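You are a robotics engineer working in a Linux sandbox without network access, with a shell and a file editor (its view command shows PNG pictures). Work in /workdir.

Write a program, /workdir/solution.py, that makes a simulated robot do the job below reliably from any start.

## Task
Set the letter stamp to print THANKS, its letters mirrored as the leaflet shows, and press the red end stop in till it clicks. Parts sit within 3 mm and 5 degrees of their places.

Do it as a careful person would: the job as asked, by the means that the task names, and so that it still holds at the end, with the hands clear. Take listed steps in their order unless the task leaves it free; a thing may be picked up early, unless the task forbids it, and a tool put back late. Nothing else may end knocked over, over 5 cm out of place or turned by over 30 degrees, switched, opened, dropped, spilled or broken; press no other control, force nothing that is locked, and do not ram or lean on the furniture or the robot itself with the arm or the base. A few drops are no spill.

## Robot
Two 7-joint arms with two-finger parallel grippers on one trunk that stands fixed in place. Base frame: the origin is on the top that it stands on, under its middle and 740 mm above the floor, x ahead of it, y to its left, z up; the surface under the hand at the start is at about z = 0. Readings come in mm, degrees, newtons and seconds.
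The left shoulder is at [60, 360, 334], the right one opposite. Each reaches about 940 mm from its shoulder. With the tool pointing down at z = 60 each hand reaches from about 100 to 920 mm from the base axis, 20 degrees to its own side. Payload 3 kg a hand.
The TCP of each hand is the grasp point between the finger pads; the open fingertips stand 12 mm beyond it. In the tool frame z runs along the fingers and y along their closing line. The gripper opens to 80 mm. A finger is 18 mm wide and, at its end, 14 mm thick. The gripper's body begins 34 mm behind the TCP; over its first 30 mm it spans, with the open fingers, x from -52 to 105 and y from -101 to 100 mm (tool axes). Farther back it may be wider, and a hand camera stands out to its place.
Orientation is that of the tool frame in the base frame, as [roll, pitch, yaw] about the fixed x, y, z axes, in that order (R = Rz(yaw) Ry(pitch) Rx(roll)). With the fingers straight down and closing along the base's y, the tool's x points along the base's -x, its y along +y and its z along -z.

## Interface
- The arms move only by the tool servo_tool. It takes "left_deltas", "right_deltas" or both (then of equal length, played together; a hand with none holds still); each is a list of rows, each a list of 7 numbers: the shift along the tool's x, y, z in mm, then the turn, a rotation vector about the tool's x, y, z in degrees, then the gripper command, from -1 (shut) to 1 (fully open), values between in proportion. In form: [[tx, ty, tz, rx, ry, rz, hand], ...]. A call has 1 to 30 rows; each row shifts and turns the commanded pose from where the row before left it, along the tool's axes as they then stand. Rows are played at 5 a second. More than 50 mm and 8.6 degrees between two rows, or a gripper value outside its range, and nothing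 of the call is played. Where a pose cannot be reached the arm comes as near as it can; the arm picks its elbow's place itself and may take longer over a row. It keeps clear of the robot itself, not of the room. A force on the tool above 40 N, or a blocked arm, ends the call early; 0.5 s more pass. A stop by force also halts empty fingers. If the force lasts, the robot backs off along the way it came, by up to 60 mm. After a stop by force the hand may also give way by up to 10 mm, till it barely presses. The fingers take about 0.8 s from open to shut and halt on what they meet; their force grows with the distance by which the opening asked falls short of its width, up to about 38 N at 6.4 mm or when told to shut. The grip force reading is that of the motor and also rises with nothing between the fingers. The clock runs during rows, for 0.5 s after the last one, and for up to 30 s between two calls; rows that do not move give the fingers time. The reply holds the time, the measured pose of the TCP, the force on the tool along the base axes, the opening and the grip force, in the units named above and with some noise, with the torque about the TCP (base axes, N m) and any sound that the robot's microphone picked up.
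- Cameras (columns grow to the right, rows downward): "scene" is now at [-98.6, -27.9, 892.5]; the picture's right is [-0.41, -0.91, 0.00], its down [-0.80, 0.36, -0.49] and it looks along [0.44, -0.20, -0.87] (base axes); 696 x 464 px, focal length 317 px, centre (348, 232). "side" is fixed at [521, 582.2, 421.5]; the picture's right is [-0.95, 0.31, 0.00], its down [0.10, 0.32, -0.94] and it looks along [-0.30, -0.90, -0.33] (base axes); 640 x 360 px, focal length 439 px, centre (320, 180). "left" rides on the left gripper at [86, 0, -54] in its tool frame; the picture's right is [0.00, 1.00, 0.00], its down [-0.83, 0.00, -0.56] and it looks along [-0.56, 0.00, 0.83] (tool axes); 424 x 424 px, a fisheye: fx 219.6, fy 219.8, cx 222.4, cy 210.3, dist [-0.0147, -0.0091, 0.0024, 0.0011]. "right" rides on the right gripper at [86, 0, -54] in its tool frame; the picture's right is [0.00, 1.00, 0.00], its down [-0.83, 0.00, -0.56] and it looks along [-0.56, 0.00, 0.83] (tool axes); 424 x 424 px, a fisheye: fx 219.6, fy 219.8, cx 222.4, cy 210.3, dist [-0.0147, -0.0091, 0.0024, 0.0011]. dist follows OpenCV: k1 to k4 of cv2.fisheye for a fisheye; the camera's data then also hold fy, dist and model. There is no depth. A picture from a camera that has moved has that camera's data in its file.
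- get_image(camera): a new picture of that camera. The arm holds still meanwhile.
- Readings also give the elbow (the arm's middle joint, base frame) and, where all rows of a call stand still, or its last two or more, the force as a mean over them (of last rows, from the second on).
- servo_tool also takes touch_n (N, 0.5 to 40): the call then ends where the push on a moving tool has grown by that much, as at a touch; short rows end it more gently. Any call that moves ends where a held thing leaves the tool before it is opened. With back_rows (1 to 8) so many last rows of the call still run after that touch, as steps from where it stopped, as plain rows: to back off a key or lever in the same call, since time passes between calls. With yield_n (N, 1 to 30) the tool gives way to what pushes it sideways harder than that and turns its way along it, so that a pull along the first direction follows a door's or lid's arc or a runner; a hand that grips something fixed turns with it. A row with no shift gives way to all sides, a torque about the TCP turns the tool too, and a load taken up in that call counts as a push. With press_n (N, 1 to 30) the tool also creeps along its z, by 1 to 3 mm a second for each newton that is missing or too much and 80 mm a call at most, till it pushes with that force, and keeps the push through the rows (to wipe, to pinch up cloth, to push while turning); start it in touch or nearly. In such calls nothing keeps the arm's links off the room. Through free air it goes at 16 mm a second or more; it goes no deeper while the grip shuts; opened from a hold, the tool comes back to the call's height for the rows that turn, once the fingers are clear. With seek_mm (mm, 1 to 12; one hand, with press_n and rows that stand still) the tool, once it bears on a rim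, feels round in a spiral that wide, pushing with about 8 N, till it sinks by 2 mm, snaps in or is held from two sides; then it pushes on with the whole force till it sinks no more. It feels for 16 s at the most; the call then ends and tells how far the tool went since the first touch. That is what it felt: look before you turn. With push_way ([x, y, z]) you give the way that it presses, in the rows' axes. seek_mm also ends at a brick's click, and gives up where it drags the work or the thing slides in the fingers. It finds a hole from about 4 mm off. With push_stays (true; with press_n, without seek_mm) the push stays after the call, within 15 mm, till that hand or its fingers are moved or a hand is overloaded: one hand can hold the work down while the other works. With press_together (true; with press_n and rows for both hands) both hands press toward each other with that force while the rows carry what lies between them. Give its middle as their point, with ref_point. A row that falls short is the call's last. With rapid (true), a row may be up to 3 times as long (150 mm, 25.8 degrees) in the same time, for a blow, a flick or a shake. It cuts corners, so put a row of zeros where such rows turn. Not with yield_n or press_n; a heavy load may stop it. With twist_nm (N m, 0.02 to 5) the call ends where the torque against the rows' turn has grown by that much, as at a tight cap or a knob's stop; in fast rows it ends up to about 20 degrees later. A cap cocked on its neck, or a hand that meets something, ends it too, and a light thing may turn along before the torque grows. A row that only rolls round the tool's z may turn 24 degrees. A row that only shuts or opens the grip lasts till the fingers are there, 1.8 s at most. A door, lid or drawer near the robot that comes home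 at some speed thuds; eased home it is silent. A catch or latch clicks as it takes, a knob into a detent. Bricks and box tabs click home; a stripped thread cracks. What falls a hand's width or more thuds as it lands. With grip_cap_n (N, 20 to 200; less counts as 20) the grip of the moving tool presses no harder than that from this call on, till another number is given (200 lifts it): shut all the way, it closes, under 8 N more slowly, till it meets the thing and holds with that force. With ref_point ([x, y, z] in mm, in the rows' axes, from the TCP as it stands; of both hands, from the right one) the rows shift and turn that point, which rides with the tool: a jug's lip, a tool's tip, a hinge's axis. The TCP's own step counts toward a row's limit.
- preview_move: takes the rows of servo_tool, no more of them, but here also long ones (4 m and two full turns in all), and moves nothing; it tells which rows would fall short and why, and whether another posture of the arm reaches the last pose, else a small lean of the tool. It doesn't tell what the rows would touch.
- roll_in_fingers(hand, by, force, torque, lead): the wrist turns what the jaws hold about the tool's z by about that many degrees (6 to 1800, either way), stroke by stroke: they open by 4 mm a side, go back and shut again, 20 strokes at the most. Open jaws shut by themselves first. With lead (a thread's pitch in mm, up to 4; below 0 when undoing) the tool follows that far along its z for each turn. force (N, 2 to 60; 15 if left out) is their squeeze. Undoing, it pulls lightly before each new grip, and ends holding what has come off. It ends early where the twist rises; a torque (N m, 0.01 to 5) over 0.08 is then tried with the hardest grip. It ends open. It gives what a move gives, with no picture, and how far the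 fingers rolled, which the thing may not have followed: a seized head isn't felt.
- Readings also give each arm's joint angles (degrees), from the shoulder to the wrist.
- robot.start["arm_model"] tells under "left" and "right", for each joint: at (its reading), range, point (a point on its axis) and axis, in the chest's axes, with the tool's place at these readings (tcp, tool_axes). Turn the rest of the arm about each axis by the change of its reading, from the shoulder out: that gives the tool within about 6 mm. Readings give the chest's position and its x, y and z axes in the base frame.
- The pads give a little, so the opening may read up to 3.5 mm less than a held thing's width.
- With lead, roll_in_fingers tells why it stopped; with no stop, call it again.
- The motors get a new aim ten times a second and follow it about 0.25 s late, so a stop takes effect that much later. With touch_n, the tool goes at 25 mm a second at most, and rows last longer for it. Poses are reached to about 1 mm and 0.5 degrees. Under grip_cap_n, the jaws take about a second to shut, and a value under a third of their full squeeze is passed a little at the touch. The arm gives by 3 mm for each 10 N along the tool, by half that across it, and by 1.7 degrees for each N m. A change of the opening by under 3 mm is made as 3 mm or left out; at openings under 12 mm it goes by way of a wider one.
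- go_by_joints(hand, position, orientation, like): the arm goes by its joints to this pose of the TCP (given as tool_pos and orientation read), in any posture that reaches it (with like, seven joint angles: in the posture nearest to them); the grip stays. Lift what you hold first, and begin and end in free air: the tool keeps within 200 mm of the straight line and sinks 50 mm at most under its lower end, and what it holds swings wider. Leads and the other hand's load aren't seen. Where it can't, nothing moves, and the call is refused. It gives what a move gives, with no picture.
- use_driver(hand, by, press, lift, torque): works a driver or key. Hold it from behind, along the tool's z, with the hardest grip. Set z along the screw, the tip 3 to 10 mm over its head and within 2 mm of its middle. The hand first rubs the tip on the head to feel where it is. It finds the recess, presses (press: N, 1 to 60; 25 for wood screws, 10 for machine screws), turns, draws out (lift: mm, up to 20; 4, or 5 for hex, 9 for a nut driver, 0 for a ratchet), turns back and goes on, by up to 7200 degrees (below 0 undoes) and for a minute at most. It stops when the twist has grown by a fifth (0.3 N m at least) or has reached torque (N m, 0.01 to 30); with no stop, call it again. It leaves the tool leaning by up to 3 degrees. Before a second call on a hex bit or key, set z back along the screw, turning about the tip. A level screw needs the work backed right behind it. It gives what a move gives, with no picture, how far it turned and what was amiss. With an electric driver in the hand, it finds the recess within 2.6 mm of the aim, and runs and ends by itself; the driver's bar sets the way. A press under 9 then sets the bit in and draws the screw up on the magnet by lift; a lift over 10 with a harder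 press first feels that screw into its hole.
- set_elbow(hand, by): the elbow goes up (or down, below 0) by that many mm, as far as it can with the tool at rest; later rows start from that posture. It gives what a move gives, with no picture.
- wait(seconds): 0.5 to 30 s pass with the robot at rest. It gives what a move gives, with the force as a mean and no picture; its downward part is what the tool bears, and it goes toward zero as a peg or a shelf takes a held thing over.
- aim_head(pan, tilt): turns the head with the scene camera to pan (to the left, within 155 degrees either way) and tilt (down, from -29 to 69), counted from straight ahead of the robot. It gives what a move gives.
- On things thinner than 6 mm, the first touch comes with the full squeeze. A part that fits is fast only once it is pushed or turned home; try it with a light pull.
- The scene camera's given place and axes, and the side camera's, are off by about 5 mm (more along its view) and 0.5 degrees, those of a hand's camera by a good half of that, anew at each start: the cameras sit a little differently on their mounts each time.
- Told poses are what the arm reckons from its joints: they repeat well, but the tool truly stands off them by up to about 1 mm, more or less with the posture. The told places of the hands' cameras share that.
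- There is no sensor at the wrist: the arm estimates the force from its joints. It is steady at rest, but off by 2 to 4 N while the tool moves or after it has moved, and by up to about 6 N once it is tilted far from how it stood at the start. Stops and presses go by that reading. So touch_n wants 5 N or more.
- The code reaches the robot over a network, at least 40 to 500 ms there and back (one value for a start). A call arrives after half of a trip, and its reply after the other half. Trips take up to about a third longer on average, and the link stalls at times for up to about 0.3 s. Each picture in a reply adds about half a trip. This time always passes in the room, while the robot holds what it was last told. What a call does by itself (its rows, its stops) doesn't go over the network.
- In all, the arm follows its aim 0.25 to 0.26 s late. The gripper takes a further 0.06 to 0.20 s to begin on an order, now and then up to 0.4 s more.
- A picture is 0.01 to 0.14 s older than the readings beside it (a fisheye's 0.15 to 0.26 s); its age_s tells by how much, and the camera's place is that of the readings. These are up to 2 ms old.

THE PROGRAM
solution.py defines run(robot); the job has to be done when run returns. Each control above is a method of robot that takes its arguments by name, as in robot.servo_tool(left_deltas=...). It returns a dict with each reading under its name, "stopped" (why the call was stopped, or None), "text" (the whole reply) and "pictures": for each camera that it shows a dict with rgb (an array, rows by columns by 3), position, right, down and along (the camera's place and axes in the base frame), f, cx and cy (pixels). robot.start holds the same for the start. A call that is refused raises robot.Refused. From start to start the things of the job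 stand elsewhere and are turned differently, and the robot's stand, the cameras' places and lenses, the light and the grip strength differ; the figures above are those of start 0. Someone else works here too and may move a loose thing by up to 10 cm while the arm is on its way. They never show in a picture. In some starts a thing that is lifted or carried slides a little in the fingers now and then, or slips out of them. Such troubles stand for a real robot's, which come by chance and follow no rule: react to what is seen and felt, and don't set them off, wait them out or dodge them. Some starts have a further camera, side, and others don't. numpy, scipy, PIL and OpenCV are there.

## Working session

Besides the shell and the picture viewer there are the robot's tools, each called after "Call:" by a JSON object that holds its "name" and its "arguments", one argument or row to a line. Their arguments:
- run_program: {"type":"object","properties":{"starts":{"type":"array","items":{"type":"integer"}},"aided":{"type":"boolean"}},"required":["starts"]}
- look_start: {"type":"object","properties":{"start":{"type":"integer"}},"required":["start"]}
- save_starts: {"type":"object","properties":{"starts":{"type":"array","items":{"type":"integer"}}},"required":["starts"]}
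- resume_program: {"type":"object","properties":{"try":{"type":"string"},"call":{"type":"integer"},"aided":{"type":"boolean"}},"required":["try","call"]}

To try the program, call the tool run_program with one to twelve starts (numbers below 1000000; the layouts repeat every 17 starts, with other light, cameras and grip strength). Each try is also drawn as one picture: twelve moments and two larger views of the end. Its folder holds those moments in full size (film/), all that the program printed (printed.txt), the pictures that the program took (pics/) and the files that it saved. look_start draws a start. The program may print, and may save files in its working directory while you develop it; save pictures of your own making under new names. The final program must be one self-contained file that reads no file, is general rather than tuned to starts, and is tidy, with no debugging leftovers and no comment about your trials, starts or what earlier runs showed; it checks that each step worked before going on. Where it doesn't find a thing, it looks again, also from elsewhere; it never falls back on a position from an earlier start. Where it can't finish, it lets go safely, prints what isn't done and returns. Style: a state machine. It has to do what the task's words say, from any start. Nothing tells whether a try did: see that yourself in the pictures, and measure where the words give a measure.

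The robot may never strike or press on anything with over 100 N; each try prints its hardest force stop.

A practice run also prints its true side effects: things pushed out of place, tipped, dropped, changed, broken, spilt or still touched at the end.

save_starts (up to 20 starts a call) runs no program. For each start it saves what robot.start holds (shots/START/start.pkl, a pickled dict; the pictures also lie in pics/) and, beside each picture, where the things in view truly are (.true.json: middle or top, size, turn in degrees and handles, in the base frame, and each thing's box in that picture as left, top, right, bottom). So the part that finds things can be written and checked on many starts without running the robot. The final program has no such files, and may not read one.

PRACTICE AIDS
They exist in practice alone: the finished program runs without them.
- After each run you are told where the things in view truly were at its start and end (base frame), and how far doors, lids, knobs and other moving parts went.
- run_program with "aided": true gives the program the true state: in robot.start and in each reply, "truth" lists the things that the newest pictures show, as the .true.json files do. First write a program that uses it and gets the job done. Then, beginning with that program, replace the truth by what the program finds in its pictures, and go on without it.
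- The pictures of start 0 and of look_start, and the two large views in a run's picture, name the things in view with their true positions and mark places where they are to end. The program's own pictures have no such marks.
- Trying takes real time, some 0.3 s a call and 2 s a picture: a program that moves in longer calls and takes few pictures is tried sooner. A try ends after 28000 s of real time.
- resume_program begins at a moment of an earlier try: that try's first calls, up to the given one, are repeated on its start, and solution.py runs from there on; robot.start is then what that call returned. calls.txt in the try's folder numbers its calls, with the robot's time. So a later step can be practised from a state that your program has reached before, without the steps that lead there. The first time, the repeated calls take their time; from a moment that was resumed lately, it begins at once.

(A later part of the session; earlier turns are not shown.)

```bash
cd /workdir && for r in 201 209 211; do echo == $r; grep -E "plan |SETBACK|^SEARCH" runs/010_start$r/trace.txt | cut -c1-90 | grep -B1 -A2 -E "missed"; done; echo; for r in 200 202 203 204 205 206 207 208 210; do echo == $r $(grep -E "plan " runs/010_start$r/trace.txt | sed -E 's/ +plan (end )?([A-Za-z]+) (l|r)[a-z]+ (slot|stage) tilt (-?[0-9]+) \[ *([-0-9.]+) +([-0-9.]+).*/\2\3:\4(\6,\7)/' | sed -E 's/\.[0-9]?//g' | head -14); done; sed -n '/plan K/,+3p' runs/010_start205/trace.txt | cut -c1-200 | head; grep -B12 "no grip" runs/010_start205/trace.txt | cut -c1-180
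```

```text
== 201
  plan S left slot tilt 0 [340.6  86.9  12. ] 125 up [0. 0. 1.] -> [ 324.9 -119.9   89. ] 
  SETBACK the fingers missed the letter S
  plan S left slot tilt 0 [339.1  89.   12. ] 125 up [0. 0. 1.] -> [ 324.9 -119.9   89. ] 
  plan S left slot tilt -12 [372.1 151.7  12. ] 129 up [0. 0. 1.] -> [ 324.9 -117.6   90.6
== 209
  plan T left stage tilt 10 [437.8 -58.7  12. ] -44 up [0. 0. 1.] -> [224.9   6.4  24.9] 1
  SETBACK the fingers missed the letter T
  plan T left stage tilt 10 [437.8 -57.8  12. ] -44 up [0. 0. 1.] -> [224.9   6.4  24.9] 1
  plan T left slot tilt 24 [361.7 -37.5  12. ] -51 up [0. 0. 1.] -> [ 325.6 -233.5   91.6]
== 211
  plan T left slot tilt 0 [186.7 -82.   12. ] 35 up [0. 0. 1.] -> [ 326.1 -237.    89. ] 0
  SETBACK the fingers missed the letter T
  plan T left slot tilt 0 [185.3 -82.4  12. ] 35 up [0. 0. 1.] -> [ 326.1 -237.    89. ] 0
  plan T left stage tilt 10 [254.2 -90.8  12. ] 39 up [0. 0. 1.] -> [205.4 -91.7  24.9] 10

== 200 Tl:slot(440,-48) Hr:stage(186,-437)
== 202 Tl:slot(352,-330) Hl:slot(191,-322) Hl:slot(324,-205) Al:slot(220,-124) Al:slot(165,-173) Nl:slot(185,-57) Kl:slot(321,-334) Sl:slot(258,-210) stopl:stage(294,-26) stopl:slot(205,-113)
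== 203 Tl:slot(144,-216) Kl:stage(395,-225) Hl:stage(389,-177) Hl:slot(424,-211) Al:stage(444,-121) Al:slot(204,-72) Nr:slot(111,-16) Kl:slot(204,-194) Sl:slot(397,-79) stopr:slot(238,76)
== 204 Tl:stage(189,-254) Tl:slot(204,-212) Hl:slot(253,-324) Al:stage(427,-137) Al:slot(204,-172) Nl:stage(414,-225) Nl:slot(204,-192) Kl:slot(340,-370) Sl:slot(410,-317) stopr:slot(394,53)
== 205 Tl:slot(227,-47) Hl:stage(365,-177) Hl:slot(354,-121) Al:slot(394,-290) Nl:stage(151,-219) Nl:slot(194,-163) Nl:slot(194,-163) Kl:stage(290,-385) Kr:slot(377,-380) Sl:slot(129,-27) Sl:slot(173,-43) stopl:slot(124,-146) stopl:slot(154,-163)
== 206 Tl:slot(248,-266) Hl:slot(274,-319) Ar:slot(353,-392) Nl:slot(214,-35) Kr:stage(295,-501) Kl:slot(342,-453) Kl:slot(202,-233) Sl:slot(248,-144) stopl:stage(277,-41) stopl:slot(202,-113)
== 207 Tl:slot(200,-109) Tl:slot(201,-147) Tl:slot(201,-147) Tl:slot(201,-147) Tl:slot(201,-147) Tl:slot(201,-147) Tl:slot(201,-147) Tl:slot(201,-147) Tl:slot(201,-147) Tl:slot(201,-147) Tl:slot(201,-147) Tl:slot(201,-147) Tl:slot(201,-147) Tl:slot(201,-147)
== 208 Tl:stage(100,-160) Tl:slot(185,-112) Hl:stage(427,-249) Hl:slot(205,-112) Al:stage(424,-174) Al:slot(205,-132) Nl:slot(330,-0) Kl:slot(159,-220) Sl:slot(305,-111) stopl:stage(425,-302) stopl:slot(205,-212)
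== 210 Tl:slot(458,114) Hl:slot(380,-321) Al:stage(309,-323)
  plan K left stage tilt 10 [ 290.2 -385.1   12. ] 24 up [0. 0. 1.] -> [ 376.4 -381.    24.9] 10
APPROACH cpu21
   #137 t226 l [ 276.  -212.4  140.2] rel[-10.   -0.3 140.2] h-90 t25 gap32.9 F[ 0.1  1.4 -0.4] q[27, 30, 37, 128, -34, 7, -179]  
   #138 t229 l [ 312.8 -380.6  304.1] rel[158.4  35.7 304.1] h-87 t35 gap32.9 F[-1.   1.9  1.6] q[30, 41, 50, 91, -49, 30, -166]  
  plan K right slot tilt 24 [ 377.8 -380.7   12. ] 61 up [0. 0. 1.] -> [ 276.2 -188.3   91.6] 24
APPROACH cpu34
   #155 t270 l [ 411.5 -317.6  217.1] rel[ 95.8 134.7 217.1] h19 t21 gap33.3 F[0.3 0.  0.5] q[41, 55, 45, 66, -58, 78, -72]  
   #156 t271 l [ 490.1 -179.9  320.7] rel[-41.5 214.  320.7] h47 t27 gap33.3 F[ 2.6 -1.4  1. ] q[35, 32, 32, 80, -43, 82, -60]  
   #142 t235 l [ 288.6 -383.4   70. ] rel[161.   11.5  70. ] h-66 t10 gap32.9 F[ 2.3 -0.4 -0.5] q[44, 67, 45, 71, -54, 52, -149]  
   #143 t238 l [ 288.7 -382.4   24.3] rel[160.   11.6  24.3] h-66 t10 gap32.9 F[1.  1.  1.9] q[46, 72, 42, 68, -55, 49, -149]  
   #144 t239 l [ 288.7 -382.5   24.7] rel[160.1  11.6  24.7] h-66 t10 gap21.5 F[0.8 0.8 2. ] q[46, 72, 42, 68, -55, 49, -149]  
   #145 t242 l [ 288.8 -383.   124.8] rel[160.6  11.7 124.8] h-66 t10 gap21.5 F[1.1 0.4 1.2] q[43, 62, 47, 72, -51, 55, -150]  
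CARRY cpu24
   #146 t244 l [ 376.9 -381.   124.8] rel[159.1  99.8 124.8] h-30 t10 gap21.5 F[0.5 0.4 0.5] q[57, 61, 19, 59, -27, 56, -131]  
SET_DOWN cpu24
   #147 t246 l [ 376.4 -381.2   55.2] rel[159.3  99.3  55.2] h-30 t10 gap21.5 F[0.7 0.2 1.3] q[58, 68, 18, 56, -28, 52, -130]  
   #148 t249 l [ 377.  -381.    25.1] rel[159.1  99.9  25.1] h-30 t10 gap21.5 F[ 0.8 -0.5  1.2] q[59, 72, 17, 53, -28, 51, -130]  
   #149 t250 l [ 377. -381.   25.] rel[159.1  99.9  25. ] h-30 t10 gap33.3 F[ 0.7 -0.4  0.8] q[59, 72, 17, 53, -28, 51, -130]  
   #150 t252 l [ 376.1 -380.3  124.2] rel[158.4  99.  124.2] h-30 t10 gap33.3 F[ 0.4  0.8 -0.4] q[57, 60, 19, 59, -27, 56, -130]  
CHOOSE cpu24
  SETBACK no grip reaches the letter K
```

```bash
cd /workdir && wc -l src/*.py && cat src/10_geometry.py src/20_kit.py
```

```text
  127 src/10_geometry.py
   89 src/20_kit.py
  248 src/30_robot.py
  144 src/40_view.py
  227 src/45_find.py
  188 src/50_arm.py
  158 src/60_scene.py
  195 src/70_plan.py
  394 src/80_job.py
 1770 total
"""Set the letter stamp to THANKS and press its end stop home.

Lengths are in mm, angles in degrees, and a pose is a 4 x 4 matrix in the base frame.
"""
import itertools
from collections import namedtuple
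from enum import Enum, auto

import cv2
import numpy as np
from scipy.spatial.transform import Rotation


class Setback(Exception):
    """A step did not work out; the job may go on by looking and trying again."""


# ---------------------------------------------------------------- geometry

def shift(x=0.0, y=0.0, z=0.0):
    pose = np.eye(4)
    pose[:3, 3] = x, y, z
    return pose


def spin(vector):
    """The turn by a rotation vector."""
    pose = np.eye(4)
    pose[:3, :3] = cv2.Rodrigues(np.radians(np.asarray(vector, float)))[0]
    return pose


def turn(axis, angle):
    return spin(np.eye(3)["xyz".index(axis)] * angle)


def level(x, y, yaw, z=0.0):
    return shift(x, y, z) @ turn("z", yaw)


def downward(heading, tilt):
    """Fingers down, the camera's side toward `heading` and raised by `tilt`."""
    return turn("z", heading) @ turn("x", 180) @ turn("y", tilt)


def inverse(pose):
    back = np.eye(4)
    back[:3, :3] = pose[:3, :3].T
    back[:3, 3] = -pose[:3, :3].T @ pose[:3, 3]
    return back


def carry(pose, points):
    return np.asarray(points, float) @ pose[:3, :3].T + pose[:3, 3]


def rotation_vector(pose):
    return Rotation.from_matrix(pose[:3, :3]).as_rotvec(degrees=True)


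def heading_of(pose):
    return np.degrees(np.arctan2(pose[1, 0], pose[0, 0]))


def tilt_of(tool):
    return np.degrees(np.arctan2(tool[2, 0], -tool[2, 2]))


def apart(a, b):
    """The distance and the angle between two poses."""
    step = inverse(a) @ b
    return np.linalg.norm(step[:3, 3]), np.linalg.norm(rotation_vector(step))


def between(a, b, share):
    turned = a @ spin(share * rotation_vector(inverse(a) @ b))
    turned[:3, 3] = a[:3, 3] + share * (b[:3, 3] - a[:3, 3])
    return turned


def unit(vectors):
    return vectors / (np.linalg.norm(vectors, axis=-1, keepdims=True) + 1e-12)


def lattice(*axes):
    return np.stack(np.meshgrid(*axes, indexing="ij"), -1).reshape(-1, len(axes)).astype(float)


def span(low, high, step):
    return np.linspace(low, high, int(np.ceil(abs(high - low) / step)) + 1)


class Box:
    """A box given by its extents in `frame`, swollen by `pad` all round."""

    def __init__(self, x, y, z, frame=np.eye(4), pad=0.0):
        low, high = np.array([x, y, z], float).T
        self.pose = frame @ shift(*(low + high) / 2)
        self.back = inverse(self.pose)
        self.half = (high - low) / 2
        self.pad = pad

    def moved(self, pose, pad=None):
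        extents = np.outer(self.half, [-1, 1])
        return Box(*extents, pose @ self.pose, self.pad if pad is None else pad)

    def corners(self):
        return carry(self.pose, lattice(*np.outer(self.half, [-1, 1])))

    def skin(self, step):
        points = lattice(*(span(-h, h, step) for h in self.half))
        return carry(self.pose, points[np.isclose(np.abs(points), self.half).any(1)])

    def distance(self, points):
        beyond = np.abs(carry(self.back, points)) - self.half
        outside = np.linalg.norm(np.maximum(beyond, 0), axis=-1)
        return outside + np.minimum(beyond.max(-1), 0) - self.pad

    def hides(self, eye, points):
        """Which points the box hides from `eye`."""
        start = carry(self.back, eye)
        way = carry(self.back, points) - start + 1e-9
        reach = (self.half + self.pad) * np.sign(way)
        enter, leave = ((-reach - start) / way).max(-1), ((reach - start) / way).min(-1)
        return (enter < leave) & (enter < 1) & (leave > 0)


# ---------------------------------------------------------------- the kit

# The stamp's frame lies on the table under the holder's middle, x toward the end where the word
# begins and y toward the leaflet. A part's frame lies in the middle of its body, with the axes
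# that the stamp's frame has once the part is set.
WORD = "THANKS"
STOP = "end stop"
WIDTHS = {"T": 20, "H": 24, "A": 26, "N": 25, "K": 22, "S": 19, "E": 18, "R": 28, STOP: 16}
HALF_DEPTH, HALF_HEIGHT = 13.0, 12.0
WOOD_TOP, TYPE_FOOT, TYPE_FACE = 13.0, 15.0, 17.0
RIM, SLOT_FLOOR, ROW_END, PEG_HOLE = 75.0, 64.0, 76.0, -69.0
FALLEN = (turn("y", 90), turn("x", 90), turn("x", 180))  # how a part may lie, unless upright
HOLDER = Box((-84.3, 84.3), (-20.3, 20.3), (10, RIM))
CRADLE = [Box((-93, 93), (-29, 29), (0, 58)), Box((-107, 107), (-29, 29), (0, 4))]
PEG_PLATE = Box((-201, -149), (68, 102), (0, 14))
WORK_AREA = Box((-350, 370), (-370, 400), (-10, 200))
ROOM = [Box((378, 900), (-3000, 3000), (-500, 3000), pad=8),  # side wall
        Box((-3000, 3000), (412, 900), (-500, 3000), pad=8),  # front wall
        Box((318, 400), (-3000, -45), (175, 208), pad=10),  # window sill
        Box((-1200, -365), (-300, 412), (0, 40), pad=5),  # the neighbouring kit
        Box((-720, -520), (140, 350), (0, 140), pad=10)]
SHEET = turn("x", 60)  # in the leaflet's frame, which lies in the middle of its lower edge
LEAFLET = [Box((-210, 210), (0, 305), (-40, 0), SHEET), Box((-210, 210), (60, 195), (0, 100))]

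# The raised letters as they look from above: outlines anticlockwise, counters clockwise.
GLYPHS = {letter: [np.array(ring.split(), float).reshape(-1, 2) for ring in rings.split("/")]
          for letter, rings in {
    "T": "-7.6 10 -7.6 6.7 -1.8 6.7 -1.8 -10 1.8 -10 1.8 6.7 7.6 6.7 7.6 10",
    "H": """-9.3 10 -9.3 -10 -4.9 -10 -4.9 -1.5 4.9 -1.5 4.9 -10 9.3 -10 9.3 10 4.9 10 4.9 2
            -4.9 2 -4.9 10""",
    "A": """-2.5 10 -10.6 -10 -6 -10 -4.1 -4.9 4.1 -4.9 6 -10 10.6 -10 2.5 10 /
            0 6 2.8 -1.6 -2.8 -1.6""",
    "N": "-10 10 -10 -10 -4.6 -10 5.8 5.2 5.8 -10 10 -10 10 10 4.6 10 -5.8 -5.2 -5.8 10",
    "K": """-7.8 10 -0.9 1.6 -8.4 -10 -4.2 -10 1.9 -0.9 4.5 -2.6 4.5 -10 8.2 -10 8.2 10 4.5 10
            4.5 1.2 -3.6 10""",
    "S": """-2.5 9.7 -5.2 8.1 -6.3 5.2 -3.4 4.6 -2.4 6.3 0 7 2.2 6.5 3.1 4.7 1.8 2.7 -3.6 1
            -5.8 -0.8 -6.8 -3.4 -6.6 -5.9 -5.2 -8.2 -3.1 -9.5 0 -10 3.1 -9.5 5.8 -7.7 6.9 -4.7
            3.8 -4.1 2.5 -6.3 0 -7 -2.6 -6.3 -3.5 -4.4 -1.9 -2.1 3.5 -0.4 5.2 1 6.2 3.4 6.1 6.2
            5.2 7.9 3.2 9.3 0.4 10""",
    "E": """-5.8 10 -5.8 6.8 3 6.8 3 1.8 -5.2 1.8 -5.2 -1.4 3 -1.4 3 -6.8 -6.2 -6.8 -6.2 -10
            6.2 -10 6.2 10""",
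    "R": """-3.8 10 -7 9.2 -9.4 7.6 -10.6 5 -10.2 2.2 -8.6 0.1 -5.2 -1.6 -11.4 -10 -6 -10 -0.4 -2.4
            6.1 -2.4 6.1 -10 11 -10 11 10 / -5.2 4.5 -3.9 6.2 -1.8 6.8 6.1 6.8 6.1 0.8 -2.6 0.8
            -4.8 2.1""",
}.items()}


class Part:
    """A letter block or the end stop, and where it was last seen (None while unknown)."""

    def __init__(self, name):
        self.name, self.width = name, WIDTHS[name]
        self.title = name if name == STOP else f"letter {name}"
        self.pose = None
        self.seen_from = np.inf  # how far off the camera was
        half = self.width / 2
        top = HALF_HEIGHT if name == STOP else WOOD_TOP
        self.body = Box((-half, half), (-HALF_DEPTH, HALF_DEPTH), (-HALF_HEIGHT, top))
        if name == STOP:
            self.extra = Box((-3.7, 3.7), (-3.7, 3.7), (-22, -HALF_HEIGHT))  # the peg
            ends = self.extra.corners()
        else:
            self.extra = Box((0.5 - half, half - 0.5), (-12.5, 12.5), (top, TYPE_FOOT))  # rubber
            ends = lattice((2 - half, half - 2), (-10, 10), [TYPE_FACE])
        self.corners = np.concatenate([self.body.corners(), ends])
        self.bounds = Box(*zip(self.corners.min(0), self.corners.max(0)))
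        self.twins = [np.eye(4)] + [turn("z", 180)] * (name in ("H", "N", STOP))

    def seen(self, pose, eye):
        self.pose, self.seen_from = pose, np.linalg.norm(pose[:3, 3] - eye)

    def resting(self, pose, floor=0.0):
        """The pose, raised or lowered till the part touches a level floor."""
        return shift(z=floor - carry(pose, self.corners)[:, 2].min()) @ pose

    def turns_needed(self, pose):
        """How many quarter turns part a resting pose from one that the part can be set from."""
        if self.name == STOP and pose[2, 2] < 0.7:
            return (0, 2, 1)[np.abs(pose[2, :3]).argmax()]
        return 1 - int(np.round(pose[2, 2]))

    def place(self):
        """Its pose in the finished stamp, in the stamp's frame."""
        x = PEG_HOLE
        if self.name != STOP:
            x = ROW_END - sum(map(WIDTHS.get, WORD[:WORD.index(self.name)])) - self.width / 2
        return shift(x, 0, SLOT_FLOOR + HALF_HEIGHT)
```

```bash
cd /workdir && cat src/30_robot.py src/40_view.py
```

```text
# ---------------------------------------------------------------- the robot's shape

SIDES = ("left", "right")
SHOULDER = {"left": np.array([60.0, 360, 334]), "right": np.array([60.0, -360, 334])}
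LINKS = ((0, 0, 0), (0, -90, 0), (0, 90, 316), (82.5, 90, 0), (-82.5, -90, 384), (0, 90, 0),
         (88, 90, 207))  # offset, twist and length of each link
JOINT_SIGN = {"left": np.array([-1, 1, -1, -1, -1, -1, -1]),
              "right": np.array([1, 1, 1, -1, 1, -1, 1])}
JOINT_ZERO = np.array([0, 0, 0, 0, 0, 180, 180])
JOINT_LOW = np.array([-164, -99, -164, 6, -164, -33, -209])
JOINT_HIGH = np.array([164, 99, 164, 174, 164, 179, 119])
PARKED = np.array([0.0, -30, 0, 95, 0, 100, 0])

# Balls that enclose the arm: link, centre in the link's frame, radius.
BALLS = np.array([
    (0, 0, -30, -50, 60), (0, 0, -72, 0, 62),
    (1, 0, 0, 72, 62), (1, 0, -50, 32, 62), (1, 0, -105, 0, 62), (1, 0, -160, 0, 60),
    (2, 0, 0, -100, 60), (2, 25, 18, -58, 60), (2, 55, 35, -25, 60), (2, 82, 55, 0, 60),
    (3, 0, 0, 55, 60), (3, -30, 30, 35, 60), (3, -65, 60, 15, 60), (3, -82, 100, 0, 60),
    (4, 0, 0, -235, 60), (4, 0, 18, -190, 58), (4, 0, 55, -145, 45), (4, 0, 80, -105, 38),
    (4, 0, 88, -60, 42), (4, 0, 82, 0, 54), (4, 0, 42, 0, 54),
    (5, 0, 0, 8, 54), (5, 45, 8, 0, 52), (5, 88, 0, 0, 48), (5, 88, 55, 0, 48),
    (6, 0, 0, -172, 47), (6, 0, 0, -142, 47), (6, 0, 68, -138, 30), (6, 0, -68, -138, 30),
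    (6, 0, 70, -72, 38), (6, 0, -70, -72, 38), (6, 0, 0, -72, 45), (6, 91, 0, -63, 20),
    (6, 0, 0, -10, 25)], float)
UPPER_ARM, FOREARM, HAND = slice(0, 10), slice(10, 29), slice(29, None)

HAND_BODY = [Box((-22, 22), (-101, 101), (-55, -34)), Box((-31, 31), (-101, 101), (-117, -55)),
             Box((-52, -31), (-18, 18), (-83, -43)),
             Box((-13, 13), (-13, 13), (-13, 13), shift(91, 0, -64) @ turn("y", -34))]
HAND_SKIN = np.concatenate([box.skin(12) for box in HAND_BODY])
CAMERA_MOUNT = shift(86, 0, -54) @ turn("y", -34.3) @ turn("z", 90)
PAD_CORNERS = lattice((-9, 9), [0], (-4, 12))
PAD_MIDDLE = PAD_CORNERS.mean(0)


def fingers(gap):
    pieces = ((9, (0, 14), (-4, 12)), (10, (8, 20), (-14, -4)), (11, (14, 27), (-34, -14)))
    return [Box((-wide, wide), sorted(way * (gap / 2 + np.array(thick))), long)
            for way in (-1, 1) for wide, thick, long in pieces]


def hand_points(gap, load=()):
    """Points all over the hand, and over the boxes that it holds, in the tool frame."""
    return np.concatenate([HAND_SKIN] + [box.skin(7) for box in [*fingers(gap), *load]])


def link_pose(index, angle):
    offset, twist, length = LINKS[index]
    pose = np.tile(np.eye(4), np.shape(angle) + (1, 1))
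    pose[..., 0, 0] = pose[..., 1, 1] = np.cos(angle)
    pose[..., 1, 0] = np.sin(angle)
    pose[..., 0, 1] = -np.sin(angle)
    pose[..., 2, 3] = length
    return shift(offset) @ turn("x", twist) @ pose


def link_frames(side, joints):
    """The poses of the seven links; the last is that of the tool."""
    angles = np.radians(np.asarray(joints) * JOINT_SIGN[side] + JOINT_ZERO)
    frames = [shift(*SHOULDER[side])]
    for index in range(7):
        frames.append(frames[-1] @ link_pose(index, angles[..., index]))
    return np.stack(frames[1:], -3)


def arm_balls(side, joints):
    """Centre and radius of each ball; the left arm is the mirror image of the right."""
    link = BALLS[:, 0].astype(int)
    centres = BALLS[:, 1:4].copy()
    if side == "left":
        centres[np.arange(len(link)), 1 + link % 2] *= -1
    frames = link_frames(side, joints)[..., link, :3, :]
    centres = np.einsum("...bij,bj->...bi", frames[..., :3], centres) + frames[..., 3]
    return np.insert(centres, 3, BALLS[:, 4], axis=-1)


def postures(side, tool, spare=6.0):
    """Joint angles that put the tool at a pose, `spare` degrees inside the joints' ranges."""
    roll = np.radians(np.arange(JOINT_LOW[6], JOINT_HIGH[6], 2.0) * JOINT_SIGN[side][6] + 180)
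    wrist = shift(*-SHOULDER[side]) @ tool @ np.linalg.inv(link_pose(6, roll))
    axes, reach = wrist[:, :3, :3], wrist[:, :3, 3]
    upper, lower = np.hypot(316, 82.5), np.hypot(384, 82.5)
    zero, found = np.zeros_like(roll), []

    def seen_from(frame, vector):
        return np.einsum("nji,nj->ni", frame[:, :3, :3], vector)

    with np.errstate(invalid="ignore"):
        elbow = (np.arccos((upper ** 2 + lower ** 2 - (reach ** 2).sum(1)) / (2 * upper * lower))
                 - np.pi - np.arctan2(82.5, 316) - np.arctan2(82.5, 384))
        straight = link_pose(2, zero) @ link_pose(3, elbow) @ link_pose(4, zero)
        wanted, given = seen_from(straight, straight[:, :3, 3]), seen_from(axes, reach)
        opening = np.arccos(wanted[:, 2] / np.hypot(given[:, 0], given[:, 1]))
        for way, flip in itertools.product((1, -1), repeat=2):
            bend = np.arctan2(given[:, 0], given[:, 1]) + way * opening
            forearm = axes @ link_pose(5, bend)[:, :3, :3].transpose(0, 2, 1)
            got = seen_from(forearm, reach)
            twist = np.arctan2(wanted[:, 1], wanted[:, 0]) - np.arctan2(got[:, 1], got[:, 0])
            below = (link_pose(3, elbow) @ link_pose(4, twist))[:, :3, :3]
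            top = forearm @ below.transpose(0, 2, 1)
            found.append(np.stack([np.arctan2(flip * top[:, 1, 2], flip * top[:, 0, 2]),
                                   flip * np.arccos(np.clip(top[:, 2, 2], -1, 1)),
                                   np.arctan2(flip * top[:, 2, 1], -flip * top[:, 2, 0]),
                                   elbow, twist, bend, roll], 1))
        middle = (JOINT_LOW + JOINT_HIGH) / 2
        joints = (np.degrees(np.concatenate(found)) - JOINT_ZERO) * JOINT_SIGN[side]
        joints = (joints - middle + 180) % 360 - 180 + middle
    inside = (joints > JOINT_LOW + spare) & (joints < JOINT_HIGH - spare)
    return joints[inside.all(1) & (joints[:, 3] > 42)]


def robot_stand(berth):
    """The camera's mast, and the arms' feet with a berth that the robot itself may insist on."""
    boxes = [Box((0, 0), (0, 0), (-50, 30), pad=58), Box((-115, 85), (-30, 30), (80, 108), pad=6),
             Box((-20, 20), (-20, 20), (0, 850), shift(z=100) @ turn("y", -11.5), pad=10),
             Box((-160, -60), (-70, 70), (840, 940), pad=20)]
    for x, y, z in SHOULDER.values():
        boxes += [Box((x - 90, x), (y, y), (0, 70), pad=82 + berth),
                  Box((x, x), (y, y), (0, z), pad=66 + berth),
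                  Box((x - 150, x + 45), (y - 95, y + 95), (0, 15), pad=max(4, berth - 4))]
    return boxes


class Space:
    """Tells where one arm is free to be."""

    LINK_MARGIN = 8.0

    def __init__(self, side, boxes, other_joints, tight=False):
        self.side = side
        self.other_arm = arm_balls(SIDES[side == "left"], other_joints) + [0, 0, 0, 15]
        self.boxes = list(boxes)
        self.all_boxes = self.boxes + robot_stand(berth=6 if tight else 24)

    def hand_room(self, tools, points):
        """How far points of the hand stay from all that stands on the table, for each pose."""
        tools = np.asarray(tools).reshape(-1, 4, 4)
        middle = (points.min(0) + points.max(0)) / 2
        radius = np.linalg.norm(points - middle, axis=1).max()
        centres = tools[:, :3, :3] @ middle + tools[:, :3, 3]
        placed = points @ tools[:, :3, :3].transpose(0, 2, 1) + tools[:, None, :3, 3]
        room = np.full(len(tools), 30.0)
        for box in self.all_boxes:
            near = box.distance(centres) - radius < room
            if near.any():
                room[near] = np.minimum(room[near], box.distance(placed[near]).min(1))
        return room

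    def arm_room(self, joints):
        """How far the links stay from everything and from each other, for each posture."""
        balls = arm_balls(self.side, joints)

        def gaps(a, b):
            length = np.linalg.norm(a[..., :, None, :3] - b[..., None, :, :3], axis=-1)
            return (length - a[..., :, None, 3] - b[..., None, :, 3]).min((-1, -2))

        room = [gaps(balls, self.other_arm), gaps(balls[:, 19:], balls[:, :6]),
                gaps(balls[:, HAND], balls[:, :17]),
                (balls[:, FOREARM, 2] - balls[:, FOREARM, 3]).min(1)]
        for links, boxes in ((UPPER_ARM, self.boxes), (FOREARM, self.all_boxes)):
            own = balls[:, links]
            room += [(box.distance(own[..., :3]) - own[..., 3]).min(1) for box in boxes]
        return np.min(room, 0) - self.LINK_MARGIN

    def room(self, joints, points):
        tools = link_frames(self.side, joints)[:, 6]
        height = (tools[:, 2, :3] @ points.T).min(1) + tools[:, 2, 3]
        return np.min([self.arm_room(joints), self.hand_room(tools, points), height], 0)

    def posture(self, tools, near):
        """The best posture for the first tool pose from which the others can be reached too.

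        Returns the posture and its cost, or None.
        """
        options = cost = None
        for tool in tools:
            joints = postures(self.side, tool)
            if len(joints):
                room = self.arm_room(joints)
                spare = np.minimum(joints - JOINT_LOW, JOINT_HIGH - joints)
                strain = (np.maximum(25 - spare, 0) ** 2).sum(1) / 5 + 2 * np.maximum(25 - room, 0)
                joints, strain = joints[room > 0], strain[room > 0]
            if not len(joints):
                return None
            if options is None:
                options, last = joints, joints
                cost = strain + 0.5 * np.linalg.norm(joints - near, axis=1)
                cost += 0.4 * np.abs(joints[:, [0, 2, 4]]).sum(1)
            else:
                change = np.linalg.norm(last[:, None] - joints, axis=2)
                nearest = change.argmin(1)
                cost = cost + np.where(change.min(1) < 40, strain[nearest], np.inf)
                last = joints[nearest]
        best = cost.argmin()
        return (options[best], cost[best]) if np.isfinite(cost[best]) else None

    def route(self, start, goal, points, margin):
        """Postures from start to goal with free straight joint moves between them, or None."""
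        ends = np.array([start, goal])
        at_ends = self.room(ends, points)

        def free(a, b):
            steps = np.linspace(a, b, int(np.abs(b - a) @ [8, 8, 6, 6, 3, 3, 1.5] / 14) + 2)
            away = np.linalg.norm(steps[:, None] - ends, axis=2)
            needed = np.minimum(margin, (at_ends - 1.5 + 0.3 * away).min(1))
            return all((self.room(steps[k::4], points) >= needed[k::4]).all()
                       for k in range(min(4, len(steps))))

        if free(start, goal):
            return [goal]
        for lift in (2, 4, 7, 11, 16):
            middle = (start + goal) / 2 - [0, lift, 0, 0, 0, 0, 0]
            if free(start, middle) and free(middle, goal):
                return [middle, goal]
        path = self._search(start, goal, free)
        if path is None:
            return None
        short = [0]
        while short[-1] < len(path) - 1:
            here = short[-1]
            short.append(next(k for k in range(len(path) - 1, here, -1)
                              if k == here + 1 or free(path[here], path[k])))
        return [path[k] for k in short[1:]]

    @staticmethod
    def _search(start, goal, free):
        """Grow a tree of postures from each end, toward ever bolder detours, till they meet."""
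        random = np.random.default_rng(0)
        trees = [[[start]], [[goal]]]
        for attempt in range(600):
            grown, other = trees[attempt % 2], trees[1 - attempt % 2]
            aim = start + random.random() * (goal - start) + [0, -12, 0, 0, 0, 0, 0]
            aim = np.clip(aim + random.normal(0, attempt / 6, 7), JOINT_LOW + 6, JOINT_HIGH - 6)
            branch = min(grown, key=lambda chain: np.linalg.norm(chain[-1] - aim))
            if attempt % 4 > 1:
                aim = branch[-1] + unit(aim - branch[-1] + random.normal(0, 15, 7)) * 15
                aim = np.clip(aim, JOINT_LOW + 6, JOINT_HIGH - 6)
            if not free(branch[-1], aim):
                continue
            grown.append(branch + [aim])
            meeting = min(other, key=lambda chain: np.linalg.norm(chain[-1] - aim))
            if free(aim, meeting[-1]):
                path = grown[-1] + meeting[::-1]
                return path[::-1] if attempt % 2 else path
        return None


# ---------------------------------------------------------------- pictures

# What grows across an edge, as weights on the logarithms of red, green and blue.
LIGHTER, ANYTHING = (1.0, 0.0, 0.0), (0.0, 0.0, 0.0)
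LESS_RED, LESS_YELLOW = (-1.0, 1.5, -0.5), (1.0, -2.0, 1.0)


def outline(corners, normal, contrast, step, closed=True):
    """Samples of an edge that runs anticlockwise about `normal`, with the inside on its left.

    Each holds a point, the edge's direction, the way out and the contrast in going out.
    """
    corners = np.asarray(corners, float)
    rows = []
    for a, b in list(zip(corners, np.roll(corners, -1, 0)))[:None if closed else -1]:
        count = max(1, int(np.linalg.norm(b - a) / step))
        along = unit(b - a)
        rows += [(a + (b - a) * (k + 0.5) / count, along, np.cross(along, normal), contrast)
                 for k in range(count)]
    return np.array(rows)


def silhouette(box, eye, contrast):
    """Samples of the edges that bound a box as seen from `eye`."""
    eye, rows = carry(box.back, eye), []
    for first, second in itertools.combinations(np.concatenate([np.eye(3), -np.eye(3)]), 2):
        along = np.cross(first, second)
        facing = [normal @ eye > np.abs(normal) @ box.half for normal in (first, second)]
        if along.any() and facing[0] != facing[1]:
            reach = np.abs(along) @ box.half - 1.5
            rows += [((first + second) * box.half + t * along, along, first + second, contrast)
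                     for t in span(-reach, reach, 1.5)]
    return carry_edges(box.pose, np.array(rows).reshape(-1, 4, 3))


def carry_edges(pose, edges):
    moved = edges.copy()
    moved[:, :3] = edges[:, :3] @ pose[:3, :3].T
    moved[:, 0] += pose[:3, 3]
    return moved


class View:
    """A picture from a hand's camera, with the camera's pose and the boxes of the hand in it."""

    def __init__(self, picture, camera, screens=()):
        self.camera, self.screens = camera, list(screens)
        self.eye = camera[:3, 3]
        self.focal = np.array([picture["f"], picture["fy"]])
        self.centre = np.array([picture["cx"], picture["cy"]])
        self.bend = picture["dist"]
        rgb = cv2.GaussianBlur(np.asarray(picture["rgb"], np.float32), (0, 0), 0.6)
        self.size = np.array(rgb.shape[1::-1])
        # The gripper's white body fills the foot of the picture and tells the colour cast.
        white = np.median(rgb[-52:-28, 160:-140], (0, 1)) + 1
        self.rgb = rgb * (white.mean() / white)
        red, green, blue = cv2.split(cv2.GaussianBlur(np.log(self.rgb + 10), (0, 0), 0.6))
        self.light = self.rgb[..., 0].copy()
        self.warm = np.clip((red - blue - 0.06) / 0.12, 0, 1)
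        self.hue = np.clip(red - 2 * green + blue, -0.2, 0.2)  # low on wood, high on rubber
        self.brown = np.clip((red - green - 0.12) / 0.1, 0, 1)
        self.crimson = np.clip((red - green - 1.5 * (green - blue) - 0.14) / 0.2, 0, 1)

    def pixels(self, points):
        local = (np.asarray(points, float) - self.eye) @ self.camera[:3, :3]
        off_axis = np.linalg.norm(local[..., :2], axis=-1, keepdims=True) + 1e-9
        angle = np.arctan2(off_axis, local[..., 2:])
        angle = angle * np.polyval([*self.bend[::-1], 1], np.minimum(angle, 1.5) ** 2)
        return local[..., :2] * angle / off_axis * self.focal + self.centre

    def shows(self, points, boxes=()):
        """Which points lie in the picture, hidden neither by the hand nor by `boxes`."""
        pixels = self.pixels(points)
        seen = ((pixels > 4) & (pixels < self.size - 5)).all(-1)
        seen &= np.linalg.norm(pixels - self.centre, axis=-1) < 0.97 * self.focal[0]
        for box in [*self.screens, *boxes]:
            seen &= ~box.hides(self.eye, points)
        return seen

    def sample(self, pixels, image=None):
        image = self.rgb if image is None else image
        rows = np.asarray(pixels, np.float32).reshape(-1, pixels.shape[-2], 2)
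        values = cv2.remap(image, rows, None, cv2.INTER_LINEAR, borderMode=cv2.BORDER_REPLICATE)
        return values.reshape(pixels.shape[:-1] + image.shape[2:])

    def find_edges(self, pose, edges, reach):
        """Search across each edge sample: where the edge lies, its normal and its strength."""
        points = carry(pose, edges[:, 0])
        pixels = self.pixels(points)
        along, out = (self.pixels(points + 0.2 * edges[:, k] @ pose[:3, :3].T) - pixels
                      for k in (1, 2))
        along = unit(along)
        normal = unit(out - along * (out * along).sum(1, keepdims=True))
        steps = np.arange(-reach - 1, reach + 1.1, 0.5)
        line = pixels[:, None] + steps[:, None] * normal[:, None]
        colours = np.mean([self.sample(line + k * along[:, None]) for k in (-0.8, 0, 0.8)], 0)
        slope = np.linalg.norm(colours[:, 2:] - colours[:, :-2], axis=2)
        logs = np.einsum("nsc,nc->ns", np.log(colours + 8), edges[:, 3])
        fitting = np.clip((logs[:, 2:] - logs[:, :-2]) / 0.03, 0, 1)
        fitting[~edges[:, 3].any(1)] = 1
        merit = np.sqrt(slope) * fitting * np.exp(-0.5 * (steps[1:-1] / reach) ** 2)
        merit[:, 1:-1] *= (slope[:, 1:-1] >= slope[:, :-2]) & (slope[:, 1:-1] >= slope[:, 2:])
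        peak = merit[:, 1:-1].argmax(1) + 1
        index = np.arange(len(peak))
        before, top, after = (slope[index, peak + k] for k in (-1, 0, 1))
        fine = 0.25 * (after - before) / np.maximum(2 * top - before - after, 1e-3)
        offset = steps[peak + 1] + np.clip(fine, -0.5, 0.5)
        strength = np.clip(top / 15, 0, 1) * fitting[index, peak] * (merit[index, peak] > 0)
        return pixels + offset[:, None] * normal, normal, strength

    def fit(self, pose, edges, slack, reaches=(4, 2.5, 1.5)):
        """Move a pose, along and about its own axes, till its edges lie on the picture's.

        `slack` tells how far it may be off in each of the six. Returns the pose and the share
        of the edges that agree.
        """
        if len(edges) < 8:
            return pose, 0.0
        free = np.flatnonzero(slack)
        basis = np.diag(np.asarray(slack, float))[free]
        amounts = np.zeros(len(free))

        def moved(amounts):
            step = amounts @ basis
            return pose @ shift(*step[:3]) @ spin(step[3:])

        def misses(amounts):
            return ((self.pixels(carry(moved(amounts), edges[:, 0])) - found) * normal).sum(1)

        for reach in reaches:
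            found, normal, strength = self.find_edges(moved(amounts), edges, reach)
            miss = misses(amounts)
            slopes = np.stack([(misses(amounts + 0.01 * axis) - miss) / 0.01
                               for axis in np.eye(len(free))], 1)
            change = np.zeros(len(free))
            for tolerance in np.geomspace(reach, max(0.5, reach / 4), 6):
                weight = strength / (1 + ((miss + slopes @ change) / tolerance) ** 2)
                weighed = slopes.T * weight
                change = -np.linalg.solve(weighed @ slopes + np.eye(len(free)),
                                          weighed @ miss + amounts)
            amounts = amounts + change
        return moved(amounts), float(np.mean((np.abs(misses(amounts)) < 1) & (strength > 0.25)))
```

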